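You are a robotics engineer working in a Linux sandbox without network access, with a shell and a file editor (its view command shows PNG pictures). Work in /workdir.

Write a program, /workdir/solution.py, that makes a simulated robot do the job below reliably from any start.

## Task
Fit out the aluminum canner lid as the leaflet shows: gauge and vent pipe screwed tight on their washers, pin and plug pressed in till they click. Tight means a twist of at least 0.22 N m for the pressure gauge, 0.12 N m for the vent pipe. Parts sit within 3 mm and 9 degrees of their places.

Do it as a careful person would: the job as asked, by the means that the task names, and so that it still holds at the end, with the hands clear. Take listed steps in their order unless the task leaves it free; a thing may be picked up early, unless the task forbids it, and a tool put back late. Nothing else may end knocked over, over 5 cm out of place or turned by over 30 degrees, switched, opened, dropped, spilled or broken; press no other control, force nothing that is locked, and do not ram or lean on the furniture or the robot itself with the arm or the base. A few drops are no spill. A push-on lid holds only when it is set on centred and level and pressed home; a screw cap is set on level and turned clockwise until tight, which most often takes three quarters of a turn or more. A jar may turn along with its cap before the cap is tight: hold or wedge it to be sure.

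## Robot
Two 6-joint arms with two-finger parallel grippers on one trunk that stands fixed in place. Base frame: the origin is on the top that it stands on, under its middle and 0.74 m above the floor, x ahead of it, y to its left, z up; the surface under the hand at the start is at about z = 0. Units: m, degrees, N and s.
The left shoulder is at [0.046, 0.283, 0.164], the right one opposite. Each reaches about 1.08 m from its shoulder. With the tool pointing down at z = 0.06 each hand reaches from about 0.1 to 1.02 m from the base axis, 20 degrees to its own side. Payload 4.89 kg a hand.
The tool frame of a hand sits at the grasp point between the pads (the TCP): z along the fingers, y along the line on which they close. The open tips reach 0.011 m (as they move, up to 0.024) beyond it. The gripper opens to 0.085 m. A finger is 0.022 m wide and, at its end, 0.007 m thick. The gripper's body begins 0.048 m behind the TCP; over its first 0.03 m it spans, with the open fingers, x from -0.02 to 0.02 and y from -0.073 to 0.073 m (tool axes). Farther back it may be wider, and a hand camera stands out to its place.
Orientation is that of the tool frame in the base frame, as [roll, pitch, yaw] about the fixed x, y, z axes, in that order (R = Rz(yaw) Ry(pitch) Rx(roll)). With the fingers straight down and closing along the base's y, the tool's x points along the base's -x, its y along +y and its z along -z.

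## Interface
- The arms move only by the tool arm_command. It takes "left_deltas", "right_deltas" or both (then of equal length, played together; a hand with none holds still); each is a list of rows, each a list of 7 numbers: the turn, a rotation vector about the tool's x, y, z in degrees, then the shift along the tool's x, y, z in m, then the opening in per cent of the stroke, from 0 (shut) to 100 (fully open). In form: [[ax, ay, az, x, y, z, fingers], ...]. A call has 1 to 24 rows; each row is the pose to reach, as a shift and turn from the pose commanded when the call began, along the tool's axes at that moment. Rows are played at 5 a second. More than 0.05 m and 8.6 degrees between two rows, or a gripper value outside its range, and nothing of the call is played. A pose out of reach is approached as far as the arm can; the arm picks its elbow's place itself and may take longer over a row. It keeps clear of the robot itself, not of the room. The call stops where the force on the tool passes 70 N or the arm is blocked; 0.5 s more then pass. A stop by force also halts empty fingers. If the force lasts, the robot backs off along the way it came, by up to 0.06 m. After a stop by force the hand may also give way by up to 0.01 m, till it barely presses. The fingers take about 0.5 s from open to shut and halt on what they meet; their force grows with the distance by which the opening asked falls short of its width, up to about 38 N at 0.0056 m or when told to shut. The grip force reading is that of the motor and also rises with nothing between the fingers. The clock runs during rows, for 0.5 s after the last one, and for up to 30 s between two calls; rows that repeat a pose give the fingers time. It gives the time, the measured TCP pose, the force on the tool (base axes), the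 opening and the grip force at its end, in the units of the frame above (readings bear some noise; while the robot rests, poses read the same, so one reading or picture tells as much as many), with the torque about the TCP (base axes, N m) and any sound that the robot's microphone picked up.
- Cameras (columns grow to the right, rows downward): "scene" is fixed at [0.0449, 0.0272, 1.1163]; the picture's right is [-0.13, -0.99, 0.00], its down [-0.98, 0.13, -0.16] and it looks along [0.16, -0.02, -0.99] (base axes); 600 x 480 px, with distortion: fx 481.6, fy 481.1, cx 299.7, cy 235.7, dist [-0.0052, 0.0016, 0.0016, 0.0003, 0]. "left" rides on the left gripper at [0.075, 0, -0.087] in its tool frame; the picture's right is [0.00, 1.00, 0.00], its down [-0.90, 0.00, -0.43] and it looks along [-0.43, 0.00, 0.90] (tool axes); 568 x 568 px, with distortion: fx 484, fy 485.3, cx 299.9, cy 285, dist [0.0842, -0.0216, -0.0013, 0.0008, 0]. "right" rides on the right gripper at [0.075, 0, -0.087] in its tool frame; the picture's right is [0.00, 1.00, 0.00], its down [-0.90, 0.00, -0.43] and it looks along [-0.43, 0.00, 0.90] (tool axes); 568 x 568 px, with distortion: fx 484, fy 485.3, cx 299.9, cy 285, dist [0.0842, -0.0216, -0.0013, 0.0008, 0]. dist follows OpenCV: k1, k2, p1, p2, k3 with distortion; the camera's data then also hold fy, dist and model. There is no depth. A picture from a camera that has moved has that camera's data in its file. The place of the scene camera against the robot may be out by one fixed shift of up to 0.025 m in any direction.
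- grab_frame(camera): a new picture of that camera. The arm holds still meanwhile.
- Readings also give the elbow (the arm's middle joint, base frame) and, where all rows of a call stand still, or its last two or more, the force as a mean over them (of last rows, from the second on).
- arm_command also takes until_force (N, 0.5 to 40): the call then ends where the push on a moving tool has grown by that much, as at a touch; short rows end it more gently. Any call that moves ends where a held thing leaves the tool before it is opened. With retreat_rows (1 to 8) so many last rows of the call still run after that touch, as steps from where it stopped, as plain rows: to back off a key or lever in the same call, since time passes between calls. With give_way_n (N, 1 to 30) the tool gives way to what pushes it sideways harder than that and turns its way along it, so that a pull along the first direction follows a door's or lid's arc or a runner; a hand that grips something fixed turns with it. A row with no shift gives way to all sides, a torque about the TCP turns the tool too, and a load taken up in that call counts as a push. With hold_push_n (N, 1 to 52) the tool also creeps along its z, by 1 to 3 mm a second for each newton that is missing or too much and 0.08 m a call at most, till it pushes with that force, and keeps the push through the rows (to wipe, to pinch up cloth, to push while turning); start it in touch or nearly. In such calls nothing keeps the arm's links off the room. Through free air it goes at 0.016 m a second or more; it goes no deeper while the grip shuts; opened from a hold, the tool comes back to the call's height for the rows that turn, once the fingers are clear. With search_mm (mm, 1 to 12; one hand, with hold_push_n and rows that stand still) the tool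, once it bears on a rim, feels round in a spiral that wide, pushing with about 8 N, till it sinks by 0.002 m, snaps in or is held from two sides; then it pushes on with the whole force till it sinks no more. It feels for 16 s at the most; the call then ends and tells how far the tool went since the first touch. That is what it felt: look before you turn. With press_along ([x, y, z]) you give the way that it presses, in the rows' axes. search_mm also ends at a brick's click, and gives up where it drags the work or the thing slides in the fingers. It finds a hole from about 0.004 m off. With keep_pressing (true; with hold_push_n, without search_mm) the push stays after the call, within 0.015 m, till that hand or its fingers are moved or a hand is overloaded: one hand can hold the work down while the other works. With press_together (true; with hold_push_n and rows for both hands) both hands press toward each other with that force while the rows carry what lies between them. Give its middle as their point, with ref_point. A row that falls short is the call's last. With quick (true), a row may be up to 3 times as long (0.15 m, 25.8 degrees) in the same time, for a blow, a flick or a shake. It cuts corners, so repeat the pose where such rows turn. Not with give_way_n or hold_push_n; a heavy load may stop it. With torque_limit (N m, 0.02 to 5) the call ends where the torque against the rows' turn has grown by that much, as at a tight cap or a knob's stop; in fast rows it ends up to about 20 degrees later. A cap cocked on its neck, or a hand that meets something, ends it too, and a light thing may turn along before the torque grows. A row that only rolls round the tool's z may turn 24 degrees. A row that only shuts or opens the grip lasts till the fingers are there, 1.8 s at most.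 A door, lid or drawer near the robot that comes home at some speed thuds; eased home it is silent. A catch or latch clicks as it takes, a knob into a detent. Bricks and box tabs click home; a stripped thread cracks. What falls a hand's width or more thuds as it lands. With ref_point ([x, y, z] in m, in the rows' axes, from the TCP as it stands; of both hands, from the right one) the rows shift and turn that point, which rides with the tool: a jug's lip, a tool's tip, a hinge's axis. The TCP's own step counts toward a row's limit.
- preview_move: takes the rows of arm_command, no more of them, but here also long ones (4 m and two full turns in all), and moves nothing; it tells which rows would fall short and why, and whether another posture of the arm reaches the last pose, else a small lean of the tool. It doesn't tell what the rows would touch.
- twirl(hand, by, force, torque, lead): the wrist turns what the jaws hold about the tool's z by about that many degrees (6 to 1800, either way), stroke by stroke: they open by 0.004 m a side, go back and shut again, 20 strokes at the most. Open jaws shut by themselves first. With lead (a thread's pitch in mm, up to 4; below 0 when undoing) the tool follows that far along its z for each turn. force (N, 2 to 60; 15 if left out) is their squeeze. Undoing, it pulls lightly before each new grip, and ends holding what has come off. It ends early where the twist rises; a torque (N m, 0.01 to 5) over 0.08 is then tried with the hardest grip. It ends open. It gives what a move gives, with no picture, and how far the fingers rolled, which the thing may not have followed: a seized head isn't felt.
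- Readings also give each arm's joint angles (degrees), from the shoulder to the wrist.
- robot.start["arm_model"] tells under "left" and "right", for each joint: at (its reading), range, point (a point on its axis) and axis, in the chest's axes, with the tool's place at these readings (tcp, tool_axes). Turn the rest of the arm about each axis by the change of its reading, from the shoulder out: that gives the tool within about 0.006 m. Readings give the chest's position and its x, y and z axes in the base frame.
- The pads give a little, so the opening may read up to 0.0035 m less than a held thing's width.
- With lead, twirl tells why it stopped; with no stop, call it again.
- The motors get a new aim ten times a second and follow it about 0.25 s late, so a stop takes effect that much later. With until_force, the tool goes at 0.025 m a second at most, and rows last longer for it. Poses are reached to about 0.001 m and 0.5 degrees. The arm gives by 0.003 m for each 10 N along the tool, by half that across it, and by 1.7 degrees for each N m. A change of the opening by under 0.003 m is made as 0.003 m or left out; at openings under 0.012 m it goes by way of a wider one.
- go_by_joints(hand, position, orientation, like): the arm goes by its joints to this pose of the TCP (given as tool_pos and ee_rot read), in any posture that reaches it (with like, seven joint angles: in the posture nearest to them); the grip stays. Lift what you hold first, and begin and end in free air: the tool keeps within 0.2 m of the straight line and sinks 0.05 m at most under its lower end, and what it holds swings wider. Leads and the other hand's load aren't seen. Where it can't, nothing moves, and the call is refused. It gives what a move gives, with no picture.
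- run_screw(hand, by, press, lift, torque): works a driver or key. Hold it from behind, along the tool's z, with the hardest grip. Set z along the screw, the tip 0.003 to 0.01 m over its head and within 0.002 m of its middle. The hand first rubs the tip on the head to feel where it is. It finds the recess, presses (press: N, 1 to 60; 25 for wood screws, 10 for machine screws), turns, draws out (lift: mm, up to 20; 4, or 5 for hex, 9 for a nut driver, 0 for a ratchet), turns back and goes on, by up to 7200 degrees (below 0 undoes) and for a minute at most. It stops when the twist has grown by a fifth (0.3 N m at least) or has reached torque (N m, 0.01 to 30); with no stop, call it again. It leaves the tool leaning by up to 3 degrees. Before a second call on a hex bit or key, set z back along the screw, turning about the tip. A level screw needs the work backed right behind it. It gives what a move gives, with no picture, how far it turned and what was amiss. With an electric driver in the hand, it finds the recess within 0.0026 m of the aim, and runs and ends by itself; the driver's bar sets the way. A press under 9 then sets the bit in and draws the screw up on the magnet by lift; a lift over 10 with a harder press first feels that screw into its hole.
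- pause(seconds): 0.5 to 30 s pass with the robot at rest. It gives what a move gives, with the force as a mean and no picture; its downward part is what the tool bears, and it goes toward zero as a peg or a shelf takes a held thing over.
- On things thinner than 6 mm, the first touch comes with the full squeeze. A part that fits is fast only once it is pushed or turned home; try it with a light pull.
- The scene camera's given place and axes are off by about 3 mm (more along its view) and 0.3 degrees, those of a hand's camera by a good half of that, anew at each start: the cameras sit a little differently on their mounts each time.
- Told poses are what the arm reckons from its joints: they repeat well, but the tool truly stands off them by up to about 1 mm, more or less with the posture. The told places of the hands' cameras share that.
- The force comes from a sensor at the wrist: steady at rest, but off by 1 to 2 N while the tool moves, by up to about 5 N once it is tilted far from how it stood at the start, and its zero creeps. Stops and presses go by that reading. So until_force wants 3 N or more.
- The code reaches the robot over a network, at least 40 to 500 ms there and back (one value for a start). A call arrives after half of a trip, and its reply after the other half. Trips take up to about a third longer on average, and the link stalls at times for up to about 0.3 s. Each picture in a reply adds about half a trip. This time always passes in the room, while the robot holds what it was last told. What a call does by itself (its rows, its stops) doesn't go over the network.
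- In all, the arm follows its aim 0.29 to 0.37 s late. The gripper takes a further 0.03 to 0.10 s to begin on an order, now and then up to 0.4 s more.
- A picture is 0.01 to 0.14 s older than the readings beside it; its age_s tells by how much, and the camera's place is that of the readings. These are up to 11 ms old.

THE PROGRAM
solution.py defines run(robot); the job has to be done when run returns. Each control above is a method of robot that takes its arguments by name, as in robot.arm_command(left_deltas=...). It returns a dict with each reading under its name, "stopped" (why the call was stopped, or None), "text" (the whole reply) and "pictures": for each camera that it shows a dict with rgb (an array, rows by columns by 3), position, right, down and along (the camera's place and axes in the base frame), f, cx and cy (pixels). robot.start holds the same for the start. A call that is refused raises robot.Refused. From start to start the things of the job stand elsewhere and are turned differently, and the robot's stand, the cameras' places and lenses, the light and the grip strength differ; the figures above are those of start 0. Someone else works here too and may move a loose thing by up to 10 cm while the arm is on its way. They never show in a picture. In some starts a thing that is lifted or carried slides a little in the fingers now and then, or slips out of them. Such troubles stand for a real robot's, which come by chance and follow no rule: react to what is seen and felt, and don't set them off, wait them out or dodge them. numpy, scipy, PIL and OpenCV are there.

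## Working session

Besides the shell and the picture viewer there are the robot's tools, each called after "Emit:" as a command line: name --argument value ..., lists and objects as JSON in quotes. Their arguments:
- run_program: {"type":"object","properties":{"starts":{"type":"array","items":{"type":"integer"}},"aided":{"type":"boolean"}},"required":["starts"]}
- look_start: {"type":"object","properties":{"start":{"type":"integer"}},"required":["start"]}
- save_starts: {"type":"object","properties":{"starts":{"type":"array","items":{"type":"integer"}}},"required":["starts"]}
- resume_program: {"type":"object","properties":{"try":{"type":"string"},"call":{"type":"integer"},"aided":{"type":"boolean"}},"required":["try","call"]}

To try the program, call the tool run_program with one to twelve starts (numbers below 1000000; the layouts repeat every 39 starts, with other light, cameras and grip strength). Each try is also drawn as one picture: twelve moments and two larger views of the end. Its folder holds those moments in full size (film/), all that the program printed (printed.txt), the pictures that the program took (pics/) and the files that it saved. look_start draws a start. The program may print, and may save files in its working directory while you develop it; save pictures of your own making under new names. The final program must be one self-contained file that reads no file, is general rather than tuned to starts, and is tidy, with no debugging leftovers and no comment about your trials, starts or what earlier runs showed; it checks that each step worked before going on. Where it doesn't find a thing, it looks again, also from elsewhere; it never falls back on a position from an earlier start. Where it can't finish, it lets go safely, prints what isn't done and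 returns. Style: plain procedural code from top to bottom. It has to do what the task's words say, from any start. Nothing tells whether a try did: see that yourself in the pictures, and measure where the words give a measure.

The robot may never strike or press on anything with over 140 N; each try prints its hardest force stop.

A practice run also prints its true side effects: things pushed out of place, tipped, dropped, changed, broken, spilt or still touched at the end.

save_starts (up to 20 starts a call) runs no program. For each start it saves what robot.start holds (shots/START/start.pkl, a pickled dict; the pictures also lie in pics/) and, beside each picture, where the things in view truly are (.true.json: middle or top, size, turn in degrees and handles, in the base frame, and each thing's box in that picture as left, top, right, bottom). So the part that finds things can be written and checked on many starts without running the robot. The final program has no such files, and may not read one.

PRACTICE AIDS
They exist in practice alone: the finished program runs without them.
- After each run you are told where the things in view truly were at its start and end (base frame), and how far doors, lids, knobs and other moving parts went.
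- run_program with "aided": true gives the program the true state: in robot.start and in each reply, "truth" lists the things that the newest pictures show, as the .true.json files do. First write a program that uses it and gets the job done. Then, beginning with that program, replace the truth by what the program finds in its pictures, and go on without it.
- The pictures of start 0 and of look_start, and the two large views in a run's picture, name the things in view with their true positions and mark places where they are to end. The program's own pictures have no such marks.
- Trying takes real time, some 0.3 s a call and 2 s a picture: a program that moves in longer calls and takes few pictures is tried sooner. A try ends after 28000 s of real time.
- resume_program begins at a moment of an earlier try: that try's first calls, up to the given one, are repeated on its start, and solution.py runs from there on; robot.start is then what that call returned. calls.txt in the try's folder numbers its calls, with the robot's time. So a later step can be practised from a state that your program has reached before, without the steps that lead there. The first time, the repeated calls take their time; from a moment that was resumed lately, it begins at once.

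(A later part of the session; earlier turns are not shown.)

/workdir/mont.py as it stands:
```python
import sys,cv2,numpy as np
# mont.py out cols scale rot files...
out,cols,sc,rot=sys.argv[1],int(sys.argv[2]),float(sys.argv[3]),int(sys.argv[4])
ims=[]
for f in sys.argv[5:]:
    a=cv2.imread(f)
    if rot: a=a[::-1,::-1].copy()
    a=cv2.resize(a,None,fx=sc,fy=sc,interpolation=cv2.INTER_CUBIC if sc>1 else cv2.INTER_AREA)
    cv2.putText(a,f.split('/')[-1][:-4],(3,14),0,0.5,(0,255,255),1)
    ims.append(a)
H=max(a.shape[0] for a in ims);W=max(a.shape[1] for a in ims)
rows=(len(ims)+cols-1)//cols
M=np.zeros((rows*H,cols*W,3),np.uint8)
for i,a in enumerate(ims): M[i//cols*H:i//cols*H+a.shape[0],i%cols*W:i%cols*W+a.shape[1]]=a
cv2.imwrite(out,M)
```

Emit:
run_program --starts '[448,449,450,451,452,453,454,455,456,457,458,459]'

```text
start 448: the program ran to its end; ended at 1199 s after 522 calls; force stops 0; side effects: none; picture: runs/063_start448/film.png
truly, at the start (base frame, m): aluminum lid middle [0.36, -0.072, 0.016], turned -93.0 degrees; red washer middle [0.461, -0.307, 0.028], turned -73.0 degrees; blue washer middle [0.411, -0.322, 0.028], turned -73.0 degrees; weight regulator middle [0.145, -0.092, 0.024], turned -62.0 degrees; weight ring middle [0.182, 0.194, 0.005], turned -63.0 degrees; weight ring middle [0.357, 0.318, 0.005], turned -81.0 degrees; pressure gauge middle [0.137, 0.088, 0.012], turned -20.0 degrees; vent pipe middle [0.282, 0.283, 0.009], turned 147.0 degrees; lock pin middle [0.413, 0.355, 0.009], turned 77.0 degrees; safety plug middle [0.116, -0.148, 0.01], turned 78.0 degrees; leaflet middle [0.701, 0.022, 0.133], turned -86.0 degrees; washer block middle [0.411, -0.322, 0.013], turned -73.0 degrees; fitting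 block middle [0.34, 0.2, 0.009], turned -90.0 degrees
truly, at the end (base frame, m): aluminum lid middle [0.358, -0.072, 0.016], turned -93.0 degrees; weight regulator middle [0.31, -0.069, 0.072], turned -75.0 degrees; weight ring middle [0.31, -0.069, 0.068], turned -81.0 degrees; weight ring middle [0.31, -0.068, 0.058], turned -98.0 degrees; pressure gauge middle [0.4, -0.073, 0.063], turned -98.0 degrees; lock pin middle [0.358, 0.003, 0.03], turned 41.0 degrees; safety plug middle [0.351, -0.145, 0.031], turned 105.0 degrees
The lid is fitted out.

start 449: the program ran to its end; ended at 1203 s after 535 calls; force stops 0; side effects: none; picture: runs/063_start449/film.png
truly, at the start (base frame, m): aluminum lid middle [0.291, -0.119, 0.016], turned -176.0 degrees; red washer middle [0.315, -0.339, 0.028], turned -72.0 degrees; blue washer middle [0.265, -0.355, 0.028], turned -72.0 degrees; weight regulator middle [0.301, -0.473, 0.024], turned -119.0 degrees; weight ring middle [0.441, 0.267, 0.005], turned -133.0 degrees; weight ring middle [0.489, 0.085, 0.005], turned -40.0 degrees; pressure gauge middle [0.203, 0.248, 0.012], turned -55.0 degrees; vent pipe middle [0.367, 0.28, 0.009], turned -38.0 degrees; lock pin middle [0.209, 0.351, 0.009], turned -177.0 degrees; safety plug middle [0.202, -0.466, 0.01], turned -24.0 degrees; leaflet middle [0.598, -0.196, 0.133], turned -89.0 degrees
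truly, at the end (base frame, m): aluminum lid middle [0.292, -0.117, 0.016], turned -179.0 degrees; red washer middle [0.293, -0.159, 0.031], turned -131.0 degrees; weight regulator middle [0.291, -0.07, 0.072], turned -44.0 degrees; weight ring middle [0.291, -0.07, 0.058], turned -178.0 degrees; weight ring middle [0.291, -0.07, 0.068], turned -55.0 degrees; pressure gauge middle [0.293, -0.159, 0.063], turned -171.0 degrees; lock pin middle [0.366, -0.112, 0.03], turned 58.0 degrees; safety plug middle [0.218, -0.114, 0.032], turned 67.0 degrees
Setback with the vent: the vent is no longer where it was.
The lid is fitted out.

start 450: the program ran to its end; ended at 1434 s after 596 calls; force stops 0; side effects: none; picture: runs/063_start450/film.png
truly, at the start (base frame, m): aluminum lid middle [0.376, -0.154, 0.016], turned -94.0 degrees; red washer middle [0.471, -0.397, 0.028], turned -96.0 degrees; blue washer middle [0.419, -0.392, 0.028], turned -96.0 degrees; weight regulator middle [0.384, -0.48, 0.024], turned -62.0 degrees; weight ring middle [0.076, -0.069, 0.005], turned -131.0 degrees; weight ring middle [0.429, 0.234, 0.005], turned -109.0 degrees; pressure gauge middle [0.326, 0.188, 0.012], turned -178.0 degrees; vent pipe middle [0.171, 0.04, 0.009], turned 55.0 degrees; lock pin middle [0.176, 0.169, 0.009], turned -178.0 degrees; leaflet middle [0.676, -0.203, 0.133], turned -86.0 degrees; washer block middle [0.419, -0.392, 0.013], turned -96.0 degrees; fitting block middle [0.34, 0.1, 0.009], turned -90.0 degrees
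truly, at the end (base frame, m): aluminum lid middle [0.375, -0.153, 0.016], turned -95.0 degrees; red washer middle [0.416, -0.156, 0.031], turned -62.0 degrees; weight regulator middle [0.328, -0.148, 0.072], turned -6.0 degrees; weight ring middle [0.328, -0.149, 0.068], turned 29.0 degrees; weight ring middle [0.328, -0.148, 0.058], turned -144.0 degrees; pressure gauge middle [0.416, -0.157, 0.063], turned -91.0 degrees; lock pin middle [0.377, -0.079, 0.03], turned 70.0 degrees; safety plug middle [0.364, -0.226, 0.032], turned -176.0 degrees
Setback with the blue washer: the blue washer has dropped.
Setback with the gauge: the block's hole is not where it was.
The lid is fitted out.

start 451: the program ran to its end; ended at 2120 s after 785 calls; force stops 0; side effects: none; picture: runs/063_start451/film.png
truly, at the start (base frame, m): aluminum lid middle [0.23, -0.045, 0.016], turned 1.0 degrees; red washer middle [0.326, -0.264, 0.028], turned -56.0 degrees; blue washer middle [0.283, -0.293, 0.028], turned -56.0 degrees; weight ring middle [0.499, 0.22, 0.005], turned -84.0 degrees; weight ring middle [0.089, 0.209, 0.005], turned -12.0 degrees; pressure gauge middle [0.418, 0.438, 0.012], turned -55.0 degrees; vent pipe middle [0.382, 0.155, 0.009], turned 85.0 degrees; lock pin middle [0.267, 0.412, 0.009], turned -150.0 degrees; safety plug middle [0.277, -0.379, 0.01], turned -110.0 degrees; leaflet middle [0.61, -0.157, 0.133], turned -95.0 degrees; fitting block middle [0.277, 0.213, 0.009], turned -92.0 degrees
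truly, at the end (base frame, m): aluminum lid middle [0.229, -0.046, 0.016], turned 1.0 degrees; red washer middle [0.228, -0.004, 0.031], turned -77.0 degrees; weight regulator middle [0.23, -0.095, 0.072], turned 140.0 degrees; weight ring middle [0.23, -0.096, 0.068], turned -144.0 degrees; weight ring middle [0.23, -0.095, 0.058], turned -42.0 degrees; pressure gauge middle [0.228, -0.005, 0.063], turned 6.0 degrees; lock pin middle [0.155, -0.051, 0.031], turned 71.0 degrees; safety plug middle [0.303, -0.049, 0.032], turned -82.0 degrees
Setback with the plug: the plug has dropped.
Setback with the pin: the fingers missed the pin.
Setback with the red washer: the red washer has dropped.
Setback with the gauge: the gauge has dropped.
Setback with the gauge: the gauge has dropped.
Setback with the regulator: the fingers missed the regulator.
Setback with the regulator: the lid is not to be found.
Setback with the ring 2: the ring 2 has dropped.
Setback with the ring 2: the lid is not to be found.
The lid is fitted out.

start 452: the program ran to its end; ended at 1546 s after 664 calls; force stops 0; side effects: none; picture: runs/063_start452/film.png
truly, at the start (base frame, m): aluminum lid middle [0.289, -0.041, 0.016], turned 2.0 degrees; red washer middle [0.373, -0.238, 0.028], turned -75.0 degrees; blue washer middle [0.323, -0.251, 0.028], turned -75.0 degrees; weight ring middle [0.178, 0.367, 0.005], turned 139.0 degrees; pressure gauge middle [0.389, 0.167, 0.012], turned 12.0 degrees; vent pipe middle [0.25, 0.302, 0.009], turned 46.0 degrees; lock pin middle [0.324, 0.4, 0.009], turned 168.0 degrees; leaflet middle [0.663, -0.123, 0.133], turned -90.0 degrees; washer block middle [0.323, -0.251, 0.013], turned -75.0 degrees; fitting block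 middle [0.29, 0.25, 0.009], turned -90.0 degrees
truly, at the end (base frame, m): weight regulator middle [0.287, -0.089, 0.072], turned -29.0 degrees
Setback with the pin: the pin has dropped.
Setback with the regulator: the regulator has dropped.
The lid is fitted out.

start 453: the program ran to its end; ended at 1144 s after 537 calls; force stops 0; side effects: none; picture: runs/063_start453/film.png
truly, at the start (base frame, m): aluminum lid middle [0.304, -0.041, 0.016], turned -168.0 degrees; red washer middle [0.434, -0.311, 0.028], turned -101.0 degrees; blue washer middle [0.383, -0.301, 0.028], turned -101.0 degrees; weight regulator middle [0.249, -0.366, 0.024], turned -63.0 degrees; weight ring middle [0.111, 0.176, 0.005], turned 138.0 degrees; weight ring middle [0.193, 0.256, 0.005], turned 101.0 degrees; pressure gauge middle [0.215, 0.338, 0.012], turned 92.0 degrees; vent pipe middle [0.559, 0.165, 0.009], turned 167.0 degrees; lock pin middle [0.255, 0.261, 0.009], turned 162.0 degrees; safety plug middle [0.27, -0.447, 0.01], turned 30.0 degrees; leaflet middle [0.648, -0.163, 0.133], turned -102.0 degrees; washer block middle [0.383, -0.301, 0.013], turned -101.0 degrees
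truly, at the end (base frame, m): aluminum lid middle [0.303, -0.041, 0.016], turned -167.0 degrees; weight regulator middle [0.291, 0.006, 0.072], turned -51.0 degrees; weight ring middle [0.291, 0.005, 0.068], turned 70.0 degrees; pressure gauge middle [0.312, -0.081, 0.063], turned -163.0 degrees; lock pin middle [0.374, -0.02, 0.03], turned 42.0 degrees; safety plug middle [0.23, -0.054, 0.032], turned 58.0 degrees
Setback with the pin: the fingers missed the pin.
Setback with the ring 2: the fingers missed the ring 2.
The lid is fitted out.

start 454: the program ran to its end; ended at 1070 s after 482 calls; force stops 0; side effects: none; picture: runs/063_start454/film.png
truly, at the start (base frame, m): aluminum lid middle [0.439, -0.155, 0.016], turned 91.0 degrees; red washer middle [0.441, -0.435, 0.028], turned -97.0 degrees; blue washer middle [0.389, -0.429, 0.028], turned -97.0 degrees; weight regulator middle [0.421, -0.573, 0.024], turned -111.0 degrees; weight ring middle [0.43, 0.225, 0.005], turned -80.0 degrees; weight ring middle [0.118, 0.031, 0.005], turned 135.0 degrees; pressure gauge middle [0.14, 0.226, 0.012], turned 170.0 degrees; vent pipe middle [0.473, 0.068, 0.009], turned 127.0 degrees; lock pin middle [0.36, 0.265, 0.009], turned -150.0 degrees; safety plug middle [0.18, -0.271, 0.01], turned -85.0 degrees; leaflet middle [0.706, -0.139, 0.133], turned -89.0 degrees; washer block middle [0.389, -0.429, 0.013], turned -97.0 degrees; fitting block middle [0.34, 0.1, 0.009], turned -90.0 degrees
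truly, at the end (base frame, m): aluminum lid middle [0.437, -0.156, 0.016], turned 91.0 degrees; red washer middle [0.395, -0.156, 0.031], turned -54.0 degrees; weight regulator middle [0.485, -0.155, 0.072], turned -50.0 degrees; weight ring middle [0.485, -0.155, 0.058], turned -109.0 degrees; weight ring middle [0.485, -0.155, 0.068], turned -150.0 degrees; pressure gauge middle [0.395, -0.156, 0.063], turned 91.0 degrees; lock pin middle [0.442, -0.23, 0.031], turned -46.0 degrees; safety plug middle [0.44, -0.082, 0.032], turned -55.0 degrees
The lid is fitted out.

start 455: the program ran to its end; ended at 1155 s after 502 calls; force stops 0; side effects: none; picture: runs/063_start455/film.png
truly, at the start (base frame, m): aluminum lid middle [0.306, -0.061, 0.016], turned 163.0 degrees; red washer middle [0.384, -0.304, 0.028], turned -90.0 degrees; blue washer middle [0.332, -0.304, 0.028], turned -90.0 degrees; weight regulator middle [0.388, -0.459, 0.024], turned 40.0 degrees; weight ring middle [0.174, 0.175, 0.005], turned 98.0 degrees; weight ring middle [0.472, 0.341, 0.005], turned 57.0 degrees; pressure gauge middle [0.392, 0.29, 0.012], turned -176.0 degrees; vent pipe middle [0.548, 0.1, 0.009], turned -91.0 degrees; lock pin middle [0.393, 0.373, 0.009], turned 11.0 degrees; safety plug middle [0.322, -0.405, 0.01], turned -31.0 degrees; leaflet middle [0.661, -0.156, 0.133], turned -86.0 degrees; fitting block middle [0.34, 0.2, 0.009], turned -90.0 degrees; washer block middle [0.332, -0.304, 0.013], turned -90.0 degrees
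truly, at the end (base frame, m): aluminum lid middle [0.304, -0.062, 0.016], turned 163.0 degrees; red washer middle [0.292, -0.102, 0.031], turned -119.0 degrees; weight regulator middle [0.318, -0.016, 0.072], turned 124.0 degrees; weight ring middle [0.317, -0.015, 0.058], turned 85.0 degrees; weight ring middle [0.318, -0.015, 0.068], turned 10.0 degrees; pressure gauge middle [0.292, -0.102, 0.063], turned 168.0 degrees; lock pin middle [0.376, -0.079, 0.03], turned 57.0 degrees; safety plug middle [0.234, -0.037, 0.032], turned -17.0 degrees
The lid is fitted out.

start 456: the program ran to its end; ended at 1109 s after 490 calls; force stops 0; side effects: none; picture: runs/063_start456/film.png
truly, at the start (base frame, m): aluminum lid middle [0.355, -0.095, 0.016], turned 77.0 degrees; red washer middle [0.392, -0.358, 0.028], turned -93.0 degrees; blue washer middle [0.34, -0.355, 0.028], turned -93.0 degrees; weight ring middle [0.262, 0.298, 0.005], turned 87.0 degrees; weight ring middle [0.229, 0.239, 0.005], turned 7.0 degrees; pressure gauge middle [0.43, 0.19, 0.012], turned 73.0 degrees; vent pipe middle [0.335, 0.247, 0.009], turned 173.0 degrees; lock pin middle [0.381, 0.291, 0.009], turned 106.0 degrees; safety plug middle [0.294, -0.436, 0.01], turned -112.0 degrees; leaflet middle [0.647, -0.136, 0.133], turned -93.0 degrees; fitting block middle [0.331, 0.153, 0.009], turned -89.0 degrees; washer block middle [0.34, -0.355, 0.013], turned -93.0 degrees
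truly, at the end (base frame, m): weight ring middle [0.401, -0.107, 0.058], turned 60.0 degrees; weight ring middle [0.401, -0.107, 0.068], turned -20.0 degrees
The lid is fitted out.

start 457: the program ran to its end; ended at 1110 s after 514 calls; force stops 0; side effects: none; picture: runs/063_start457/film.png
truly, at the start (base frame, m): aluminum lid middle [0.359, -0.061, 0.016], turned -9.0 degrees; red washer middle [0.295, -0.276, 0.028], turned -74.0 degrees; blue washer middle [0.245, -0.29, 0.028], turned -74.0 degrees; weight regulator middle [0.32, -0.473, 0.024], turned 158.0 degrees; weight ring middle [0.466, 0.224, 0.005], turned -69.0 degrees; weight ring middle [0.396, 0.401, 0.005], turned 77.0 degrees; pressure gauge middle [0.462, 0.187, 0.017], turned 18.0 degrees; vent pipe middle [0.22, 0.284, 0.009], turned -67.0 degrees; lock pin middle [0.258, 0.14, 0.009], turned -48.0 degrees; safety plug middle [0.301, -0.396, 0.01], turned 13.0 degrees; leaflet middle [0.663, -0.079, 0.133], turned -90.0 degrees; washer block middle [0.245, -0.29, 0.013], turned -74.0 degrees; fitting block middle [0.34, 0.2, 0.009], turned -90.0 degrees
truly, at the end (base frame, m): aluminum lid middle [0.357, -0.061, 0.016], turned -11.0 degrees; weight regulator middle [0.348, -0.108, 0.072], turned -123.0 degrees; weight ring middle [0.348, -0.107, 0.068], turned -109.0 degrees; weight ring middle [0.348, -0.107, 0.058], turned -10.0 degrees; pressure gauge middle [0.365, -0.021, 0.063], turned -6.0 degrees; vent pipe middle [0.348, -0.108, 0.046], turned 149.0 degrees; lock pin middle [0.283, -0.051, 0.03], turned 32.0 degrees; safety plug middle [0.429, -0.079, 0.031], turned 32.0 degrees
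The lid is fitted out.

start 458: the program ran to its end; ended at 1068 s after 490 calls; force stops 0; side effects: none; picture: runs/063_start458/film.png
truly, at the start (base frame, m): aluminum lid middle [0.357, -0.004, 0.016], turned -91.0 degrees; red washer middle [0.335, -0.275, 0.028], turned -94.0 degrees; blue washer middle [0.283, -0.271, 0.028], turned -94.0 degrees; weight regulator middle [0.168, -0.354, 0.024], turned -168.0 degrees; weight ring middle [0.498, 0.245, 0.005], turned 90.0 degrees; weight ring middle [0.3, 0.46, 0.005], turned 73.0 degrees; pressure gauge middle [0.443, 0.313, 0.012], turned -140.0 degrees; vent pipe middle [0.097, 0.13, 0.009], turned -150.0 degrees; lock pin middle [0.44, 0.224, 0.009], turned -111.0 degrees; leaflet middle [0.654, 0.064, 0.133], turned -89.0 degrees; fitting block middle [0.29, 0.25, 0.009], turned -90.0 degrees; washer block middle [0.283, -0.271, 0.013], turned -94.0 degrees
truly, at the end (base frame, m): aluminum lid middle [0.354, -0.005, 0.016], turned -91.0 degrees; red washer middle [0.397, -0.005, 0.031], turned -102.0 degrees; weight regulator middle [0.306, -0.004, 0.072], turned -49.0 degrees; weight ring middle [0.306, -0.004, 0.058], turned 44.0 degrees; weight ring middle [0.307, -0.004, 0.068], turned -3.0 degrees; pressure gauge middle [0.396, -0.005, 0.063], turned -87.0 degrees; vent pipe middle [0.306, -0.004, 0.046], turned -144.0 degrees; lock pin middle [0.352, 0.069, 0.03], turned 42.0 degrees; safety plug middle [0.349, -0.079, 0.032], turned 41.0 degrees
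The lid is fitted out.

start 459: the program ran to its end; ended at 1295 s after 557 calls; force stops 0; side effects: none; picture: runs/063_start459/film.png
truly, at the start (base frame, m): aluminum lid middle [0.375, -0.054, 0.016], turned -91.0 degrees; red washer middle [0.514, -0.338, 0.028], turned -117.0 degrees; blue washer middle [0.467, -0.315, 0.028], turned -117.0 degrees; weight regulator middle [0.239, -0.354, 0.024], turned 143.0 degrees; weight ring middle [0.193, 0.281, 0.005], turned -122.0 degrees; weight ring middle [0.307, 0.318, 0.005], turned 71.0 degrees; pressure gauge middle [0.151, 0.136, 0.012], turned -165.0 degrees; vent pipe middle [0.436, 0.282, 0.009], turned 89.0 degrees; lock pin middle [0.454, 0.146, 0.009], turned 109.0 degrees; safety plug middle [0.166, -0.019, 0.01], turned 145.0 degrees; washer block middle [0.467, -0.315, 0.013], turned -117.0 degrees; leaflet middle [0.702, 0.011, 0.133], turned -86.0 degrees; fitting block middle [0.34, 0.2, 0.009], turned -90.0 degrees
truly, at the end (base frame, m): aluminum lid middle [0.373, -0.054, 0.016], turned -91.0 degrees; weight regulator middle [0.325, -0.052, 0.072], turned 157.0 degrees; weight ring middle [0.326, -0.053, 0.068], turned -153.0 degrees; weight ring middle [0.325, -0.053, 0.058], turned 62.0 degrees; pressure gauge middle [0.414, -0.055, 0.063], turned -87.0 degrees; lock pin middle [0.371, 0.02, 0.03], turned 98.0 degrees; safety plug middle [0.367, -0.128, 0.031], turned 170.0 degrees
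Setback with the blue washer: the blue washer has dropped.
The lid is fitted out.
```

```bash
cd /workdir; cat lastm.py; python3 lastm.py /tmp/m.png runs/063_start4*; ls runs/063_start452 runs/063_start452/film; ls runs/063_start452/pics | tail -5; ls runs/063_start456/pics | tail -5
```

```text
import sys,glob,os
from PIL import Image, ImageDraw
out=sys.argv[1]; runs=sys.argv[2:]
W=380
n=len(runs); cols=4; rows=(n+cols-1)//cols
M=Image.new('RGB',(cols*W,rows*W))
for i,r in enumerate(runs):
    f=sorted(glob.glob(r+'/pics/*.png'),key=lambda p:int(os.path.basename(p).split('_')[0]))[-1]
    im=Image.open(f).convert('RGB').resize((W,W))
    ImageDraw.Draw(im).text((4,4),r[-3:]+' '+os.path.basename(f),fill=(255,255,0))
    M.paste(im,((i%cols)*W,(i//cols)*W))
M.save(out)
runs/063_start452:
calls.txt
film
film.png
pics
printed.txt
solution.py

runs/063_start452/film:
00_0s.png
01_39s.png
02_96s.png
03_146s.png
04_221s.png
05_308s.png
06_485s.png
07_733s.png
08_913s.png
09_1073s.png
10_1325s.png
11_1546s.png
710_right.png
719_right.json
719_right.png
721_right.json
721_right.png
530_right.png
540_right.json
540_right.png
542_right.json
542_right.png
```

View /tmp/m.png

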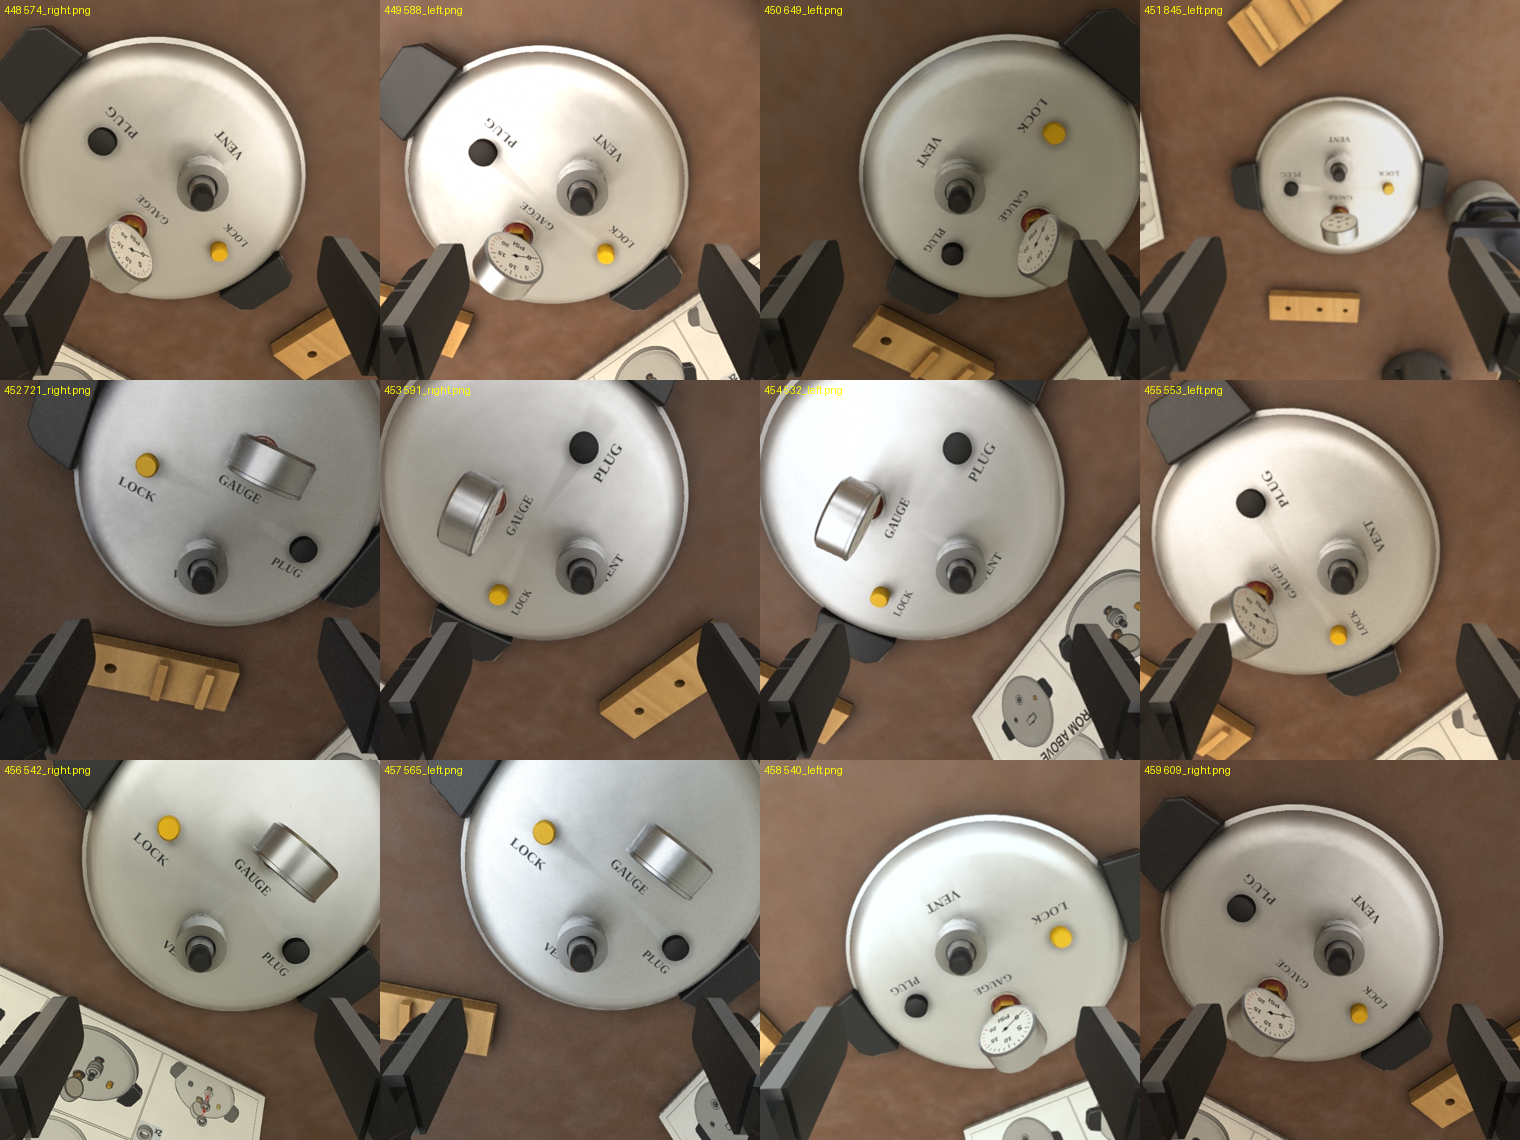

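View /workdir/runs/063_start452/film.png

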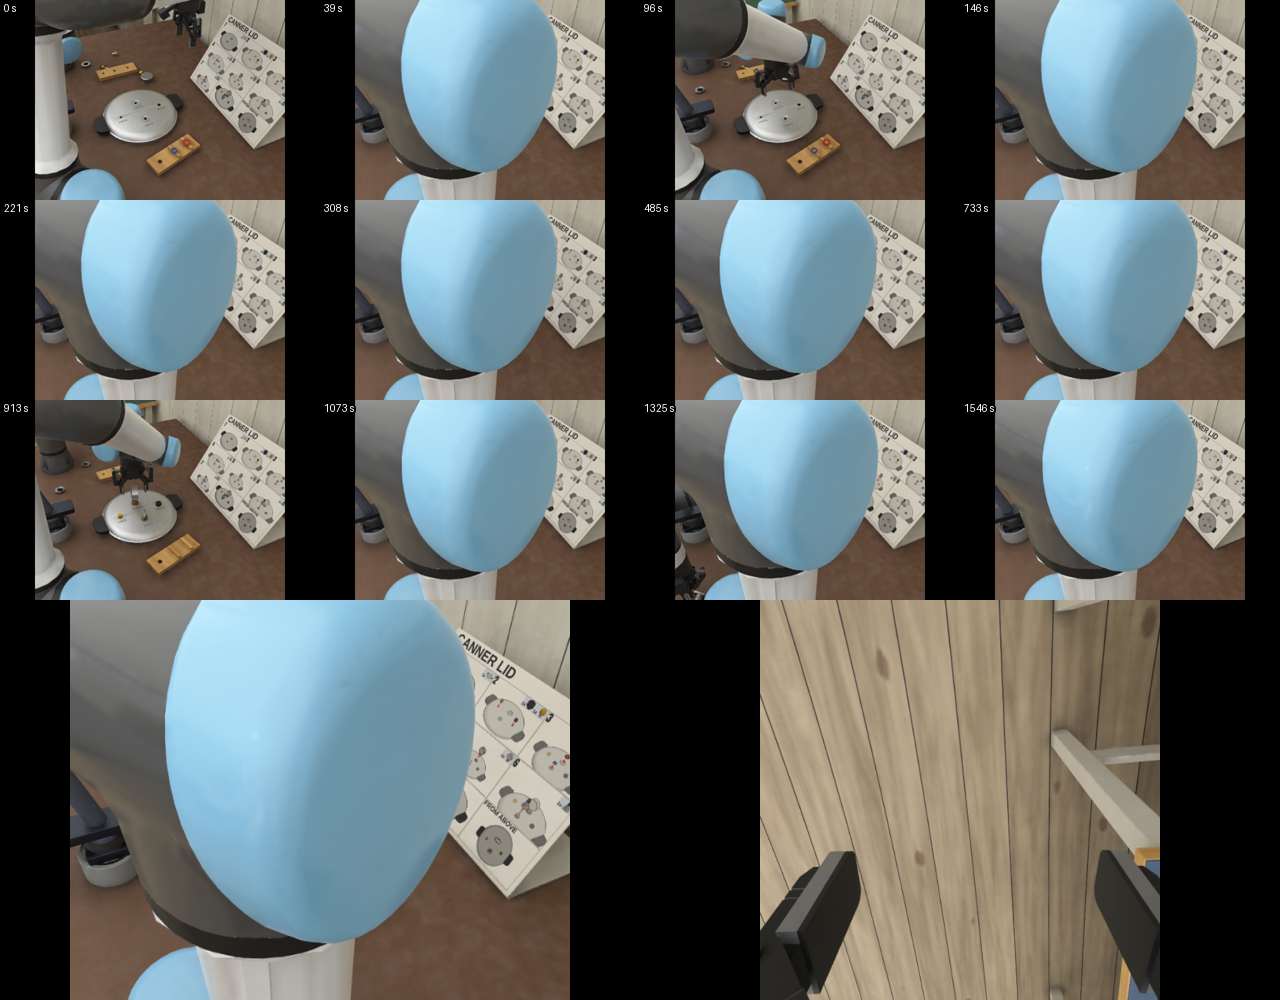

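```bash
cd /workdir && cat src/e_see.py src/f_lid.py; ls runs/063_start451/pics/*.png | xargs -n1 basename | tail -62 | tr '\n' ' '
```

```text
# ---------------------------------------------------------------- pictures

def snap(hand):
    """A picture from a hand's camera at rest, with what is needed to measure in it."""
    picture = cell["robot"].grab_frame(camera=hand)["pictures"][hand]
    cell["last view"] = make_view(hand, picture)
    return cell["last view"]


def make_view(hand, picture):
    matrix = np.array([[picture["f"], 0, picture["cx"]], [0, picture.get("fy", picture["f"]), picture["cy"]], [0, 0, 1]])
    dist = np.array(picture.get("dist", np.zeros(5)), float)
    rgb = cv2.undistort(np.asarray(picture["rgb"], np.float32), matrix, dist)
    return {"hand": hand, "rgb": rgb, "matrix": matrix, "tool": pose_of(hand), "width": width_of(hand)}


def camera_of(view):
    return compose(view["tool"], cell["mount"][view["hand"]])


def project(view, points, camera=None):
    """Pixels of points given in the base frame."""
    pixels = place(invert(camera or camera_of(view)), points) @ view["matrix"].T
    return pixels[..., :2] / np.maximum(pixels[..., 2:], 1e-3)


def overhead(view, image, centre, half, pitch):
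    """An image of the view as it lies on the level plane through centre: columns along x, rows along y."""
    count = int(round(half / pitch))
    steps = np.arange(-count, count + 1) * pitch
    grid = np.stack([*np.meshgrid(steps, steps), np.zeros((len(steps),) * 2)], axis=2) + centre
    return cv2.remap(image, project(view, grid).astype(np.float32), None, cv2.INTER_LINEAR)


def disc(diameter):
    return cv2.getStructuringElement(cv2.MORPH_ELLIPSE, (int(diameter) | 1,) * 2)


def dark_spots(view, centre, half, pitch=0.4 * MM):
    """Middles and diameters of the round dark holes in a lighter surface that lies level with centre."""
    grey = overhead(view, view["rgb"].max(axis=2), centre, half, pitch)
    size = int(0.017 / pitch) | 1
    around = cv2.morphologyEx(cv2.GaussianBlur(grey, (0, 0), 1), cv2.MORPH_CLOSE, np.ones((size, size)))
    darkness = 1 - grey / (around + 1)
    cores = cv2.morphologyEx(np.uint8((darkness > 0.5) & (around > 70)), cv2.MORPH_OPEN, disc(0.005 / pitch))
    count, labels, stats, _ = cv2.connectedComponentsWithStats(cores)
    spots = []
    for label in range(1, count):
        left, top, wide, high, _ = stats[label]
        window = np.s_[max(top - 4, 0):top + high + 4, max(left - 4, 0):left + wide + 4]
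        core = np.uint8(labels[window] == label)
        depth = np.median(darkness[window][core > 0])
        weight = np.clip((darkness[window] / depth - 0.3) / 0.4, 0, 1) * cv2.dilate(core, disc(5))
        moments = cv2.moments(weight)
        low, up = np.linalg.eigvalsh([[moments["mu20"], moments["mu11"]], [moments["mu11"], moments["mu02"]]])
        if low > 0.6 * up:
            middle = np.array([moments["m10"], moments["m01"]]) / moments["m00"] + [window[1].start, window[0].start]
            diameter = 2 * np.sqrt(moments["m00"] / np.pi) * pitch
            spots.append((centre + np.r_[(middle - len(grey) // 2) * pitch, 0], diameter))
    return spots


# ---------------------------------------------------------------- the lid and the blocks

# The lid's holes, by the part that goes in: x, y, z on the lid, and the diameter.
LID_HOLES = {"pin": (-74, -4, 29.5, 8.5), "plug": (74, -4, 29.5, 12.5),
             "gauge": (0, 42, 29.5, 10.4), "vent": (0, -48, 29.5, 10.4)}


def level_pose(x, y, yaw):
    return np.array([x, y, 0.0]), turn("z", yaw)


def align(own, seen):
    """The level pose that brings points of a thing nearest to where they were seen."""
    own, seen = (np.asarray(points)[:, :2] @ [1, 1j] for points in (own, seen))
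    swing = np.vdot(own - own.mean(), seen - seen.mean())
    origin = seen.mean() - own.mean() * swing / abs(swing)
    return level_pose(origin.real, origin.imag, np.angle(swing, deg=True))


def match_pattern(pattern, candidates, slack):
    """The pose that puts most points of a pattern on one of their candidates, and those candidates."""
    best, best_score = (None, {}), 0
    for a, b in itertools.combinations(pattern, 2):
        for seen in itertools.product(candidates[a], candidates[b]):
            if abs(norm(seen[0][:2] - seen[1][:2]) - norm(pattern[a][:2] - pattern[b][:2])) > 2 * slack:
                continue
            pose, found, score = align([pattern[a], pattern[b]], seen), {}, 0
            for name, points in candidates.items():
                misses = [norm((point - place(pose, pattern[name]))[:2]) for point in points]
                if misses and min(misses) < slack:
                    found[name], score = points[np.argmin(misses)], score + 1 - 0.5 * min(misses) / slack
            if score > best_score:
                best, best_score = (align([pattern[name] for name in found], list(found.values())), found), score
    return best


def see_lid(view, near, half):
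    """The lid's pose and its marks as a view shows them: three holes at least, where a fitted pin or plug counts double."""
    pattern = {name: np.array(hole[:3]) * MM for name, hole in LID_HOLES.items()}
    spots = dark_spots(view, np.r_[near[:2], 0.0295], half)
    candidates = {name: [point for point, size in spots if abs(size / MM - hole[3]) < 1.2]
                  for name, hole in LID_HOLES.items()}
    heads = {"pin", "plug"} & set(cell["fitted"])
    for name in heads:
        material, size = TELLTALES[name]
        points = blobs(view, material, size * MM, np.r_[near[:2], LID_TOP + 0.008], half)
        fits = [see_seated([view], name, (np.r_[point[:2], LID_TOP], np.eye(3))) for point in points]
        candidates[name] = [pose[0] for score, pose in fits if score > LIKELY]
    pose, found = match_pattern(pattern, candidates, 0.003)
    return (pose, found) if len(found) + len(heads & set(found)) > 2 else (None, {})


def fit_mount(hand, views, lid):
    """The poses of a camera on its hand and of the lid, from its holes in views all round; None if they disagree."""
    sights = [(view, LID_HOLES[name][:3], project(view, point)) for view in views
              for name, point in see_lid(view, lid[0], 0.12)[1].items()]

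    def mount(x):
        return CAMERA_PLACE + x[:3] * MM, CAMERA_AXES @ Rotation.from_rotvec(x[3:6], degrees=True).as_matrix()

    def errors(x):
        pose = level_pose(x[6] * MM, x[7] * MM, x[8])
        misses = [project(view, place(pose, np.array(hole) * MM), compose(view["tool"], mount(x))) - pixel
                  for view, hole, pixel in sights]
        return np.r_[np.ravel(misses), x[:3] * 0.1, x[3:6]]

    fit = least_squares(errors, np.r_[np.zeros(6), lid[0][:2] / MM, heading(lid[1][:, 0])], loss="soft_l1")
    print('mount',hand,len(sights),fit.x,round(np.sqrt(np.mean(fit.fun[:-6] ** 2)),2)) #D
    if len(sights) < 20 or np.sqrt(np.mean(fit.fun[:-6] ** 2)) > 0.8:
        return None
    return mount(fit.x), level_pose(fit.x[6] * MM, fit.x[7] * MM, fit.x[8])


def calibrate(hand):
    """Rolls the wrist over the lid at two heights to measure the camera's place."""
    views, lid = [], cell["lid"]
    park(HANDS[hand == "left"])
    for height, rolls in ((0.22, (135, 45, -45, -135)), (0.125, (-135, -45, 45, 135))):
        joints = inverse(hand, lid[0] + height * UP, tool_axes(0))[0]
        for roll in rolls:
            goal = np.r_[joints[:5], roll]
            if clearance(hand, goal, STROKE, known_solids())[0] > 0.005:
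                travel_to_joints(hand, goal)
                views.append(snap(hand))
    fit = fit_mount(hand, views, lid)
    if fit is None:
        raise Setback(f"the {hand} camera could not be measured")
    cell["mount"][hand], cell["lid"] = fit
498_right.png 501_right.png 503_right.png 509_left.png 511_left.png 513_left.png 515_left.png 517_left.png 519_left.png 523_left.png 530_left.png 532_left.png 534_left.png 544_left.png 546_left.png 553_right.png 560_right.png 562_right.png 571_right.png 573_right.png 575_right.png 577_right.png 585_right.png 698_right.png 700_right.png 707_left.png 713_left.png 715_left.png 717_left.png 719_left.png 721_left.png 723_left.png 725_left.png 727_left.png 733_right.png 735_right.png 737_right.png 744_right.png 753_right.png 755_right.png 757_right.png 763_right.png 773_right.png 775_right.png 782_left.png 789_left.png 791_left.png 793_left.png 795_left.png 797_left.png 803_right.png 805_right.png 807_right.png 809_right.png 811_right.png 813_right.png 820_left.png 826_left.png 839_left.png 841_left.png 843_left.png 845_left.png 
```

```bash
cd /workdir && P=runs/063_start451/pics; python3 mont.py /tmp/m.png 5 0.55 0 $P/713_left.png $P/715_left.png $P/717_left.png $P/719_left.png $P/721_left.png $P/723_left.png $P/725_left.png $P/727_left.png $P/789_left.png $P/791_left.png $P/793_left.png $P/795_left.png $P/797_left.png $P/839_left.png $P/841_left.png
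```

```text
(no output)
```

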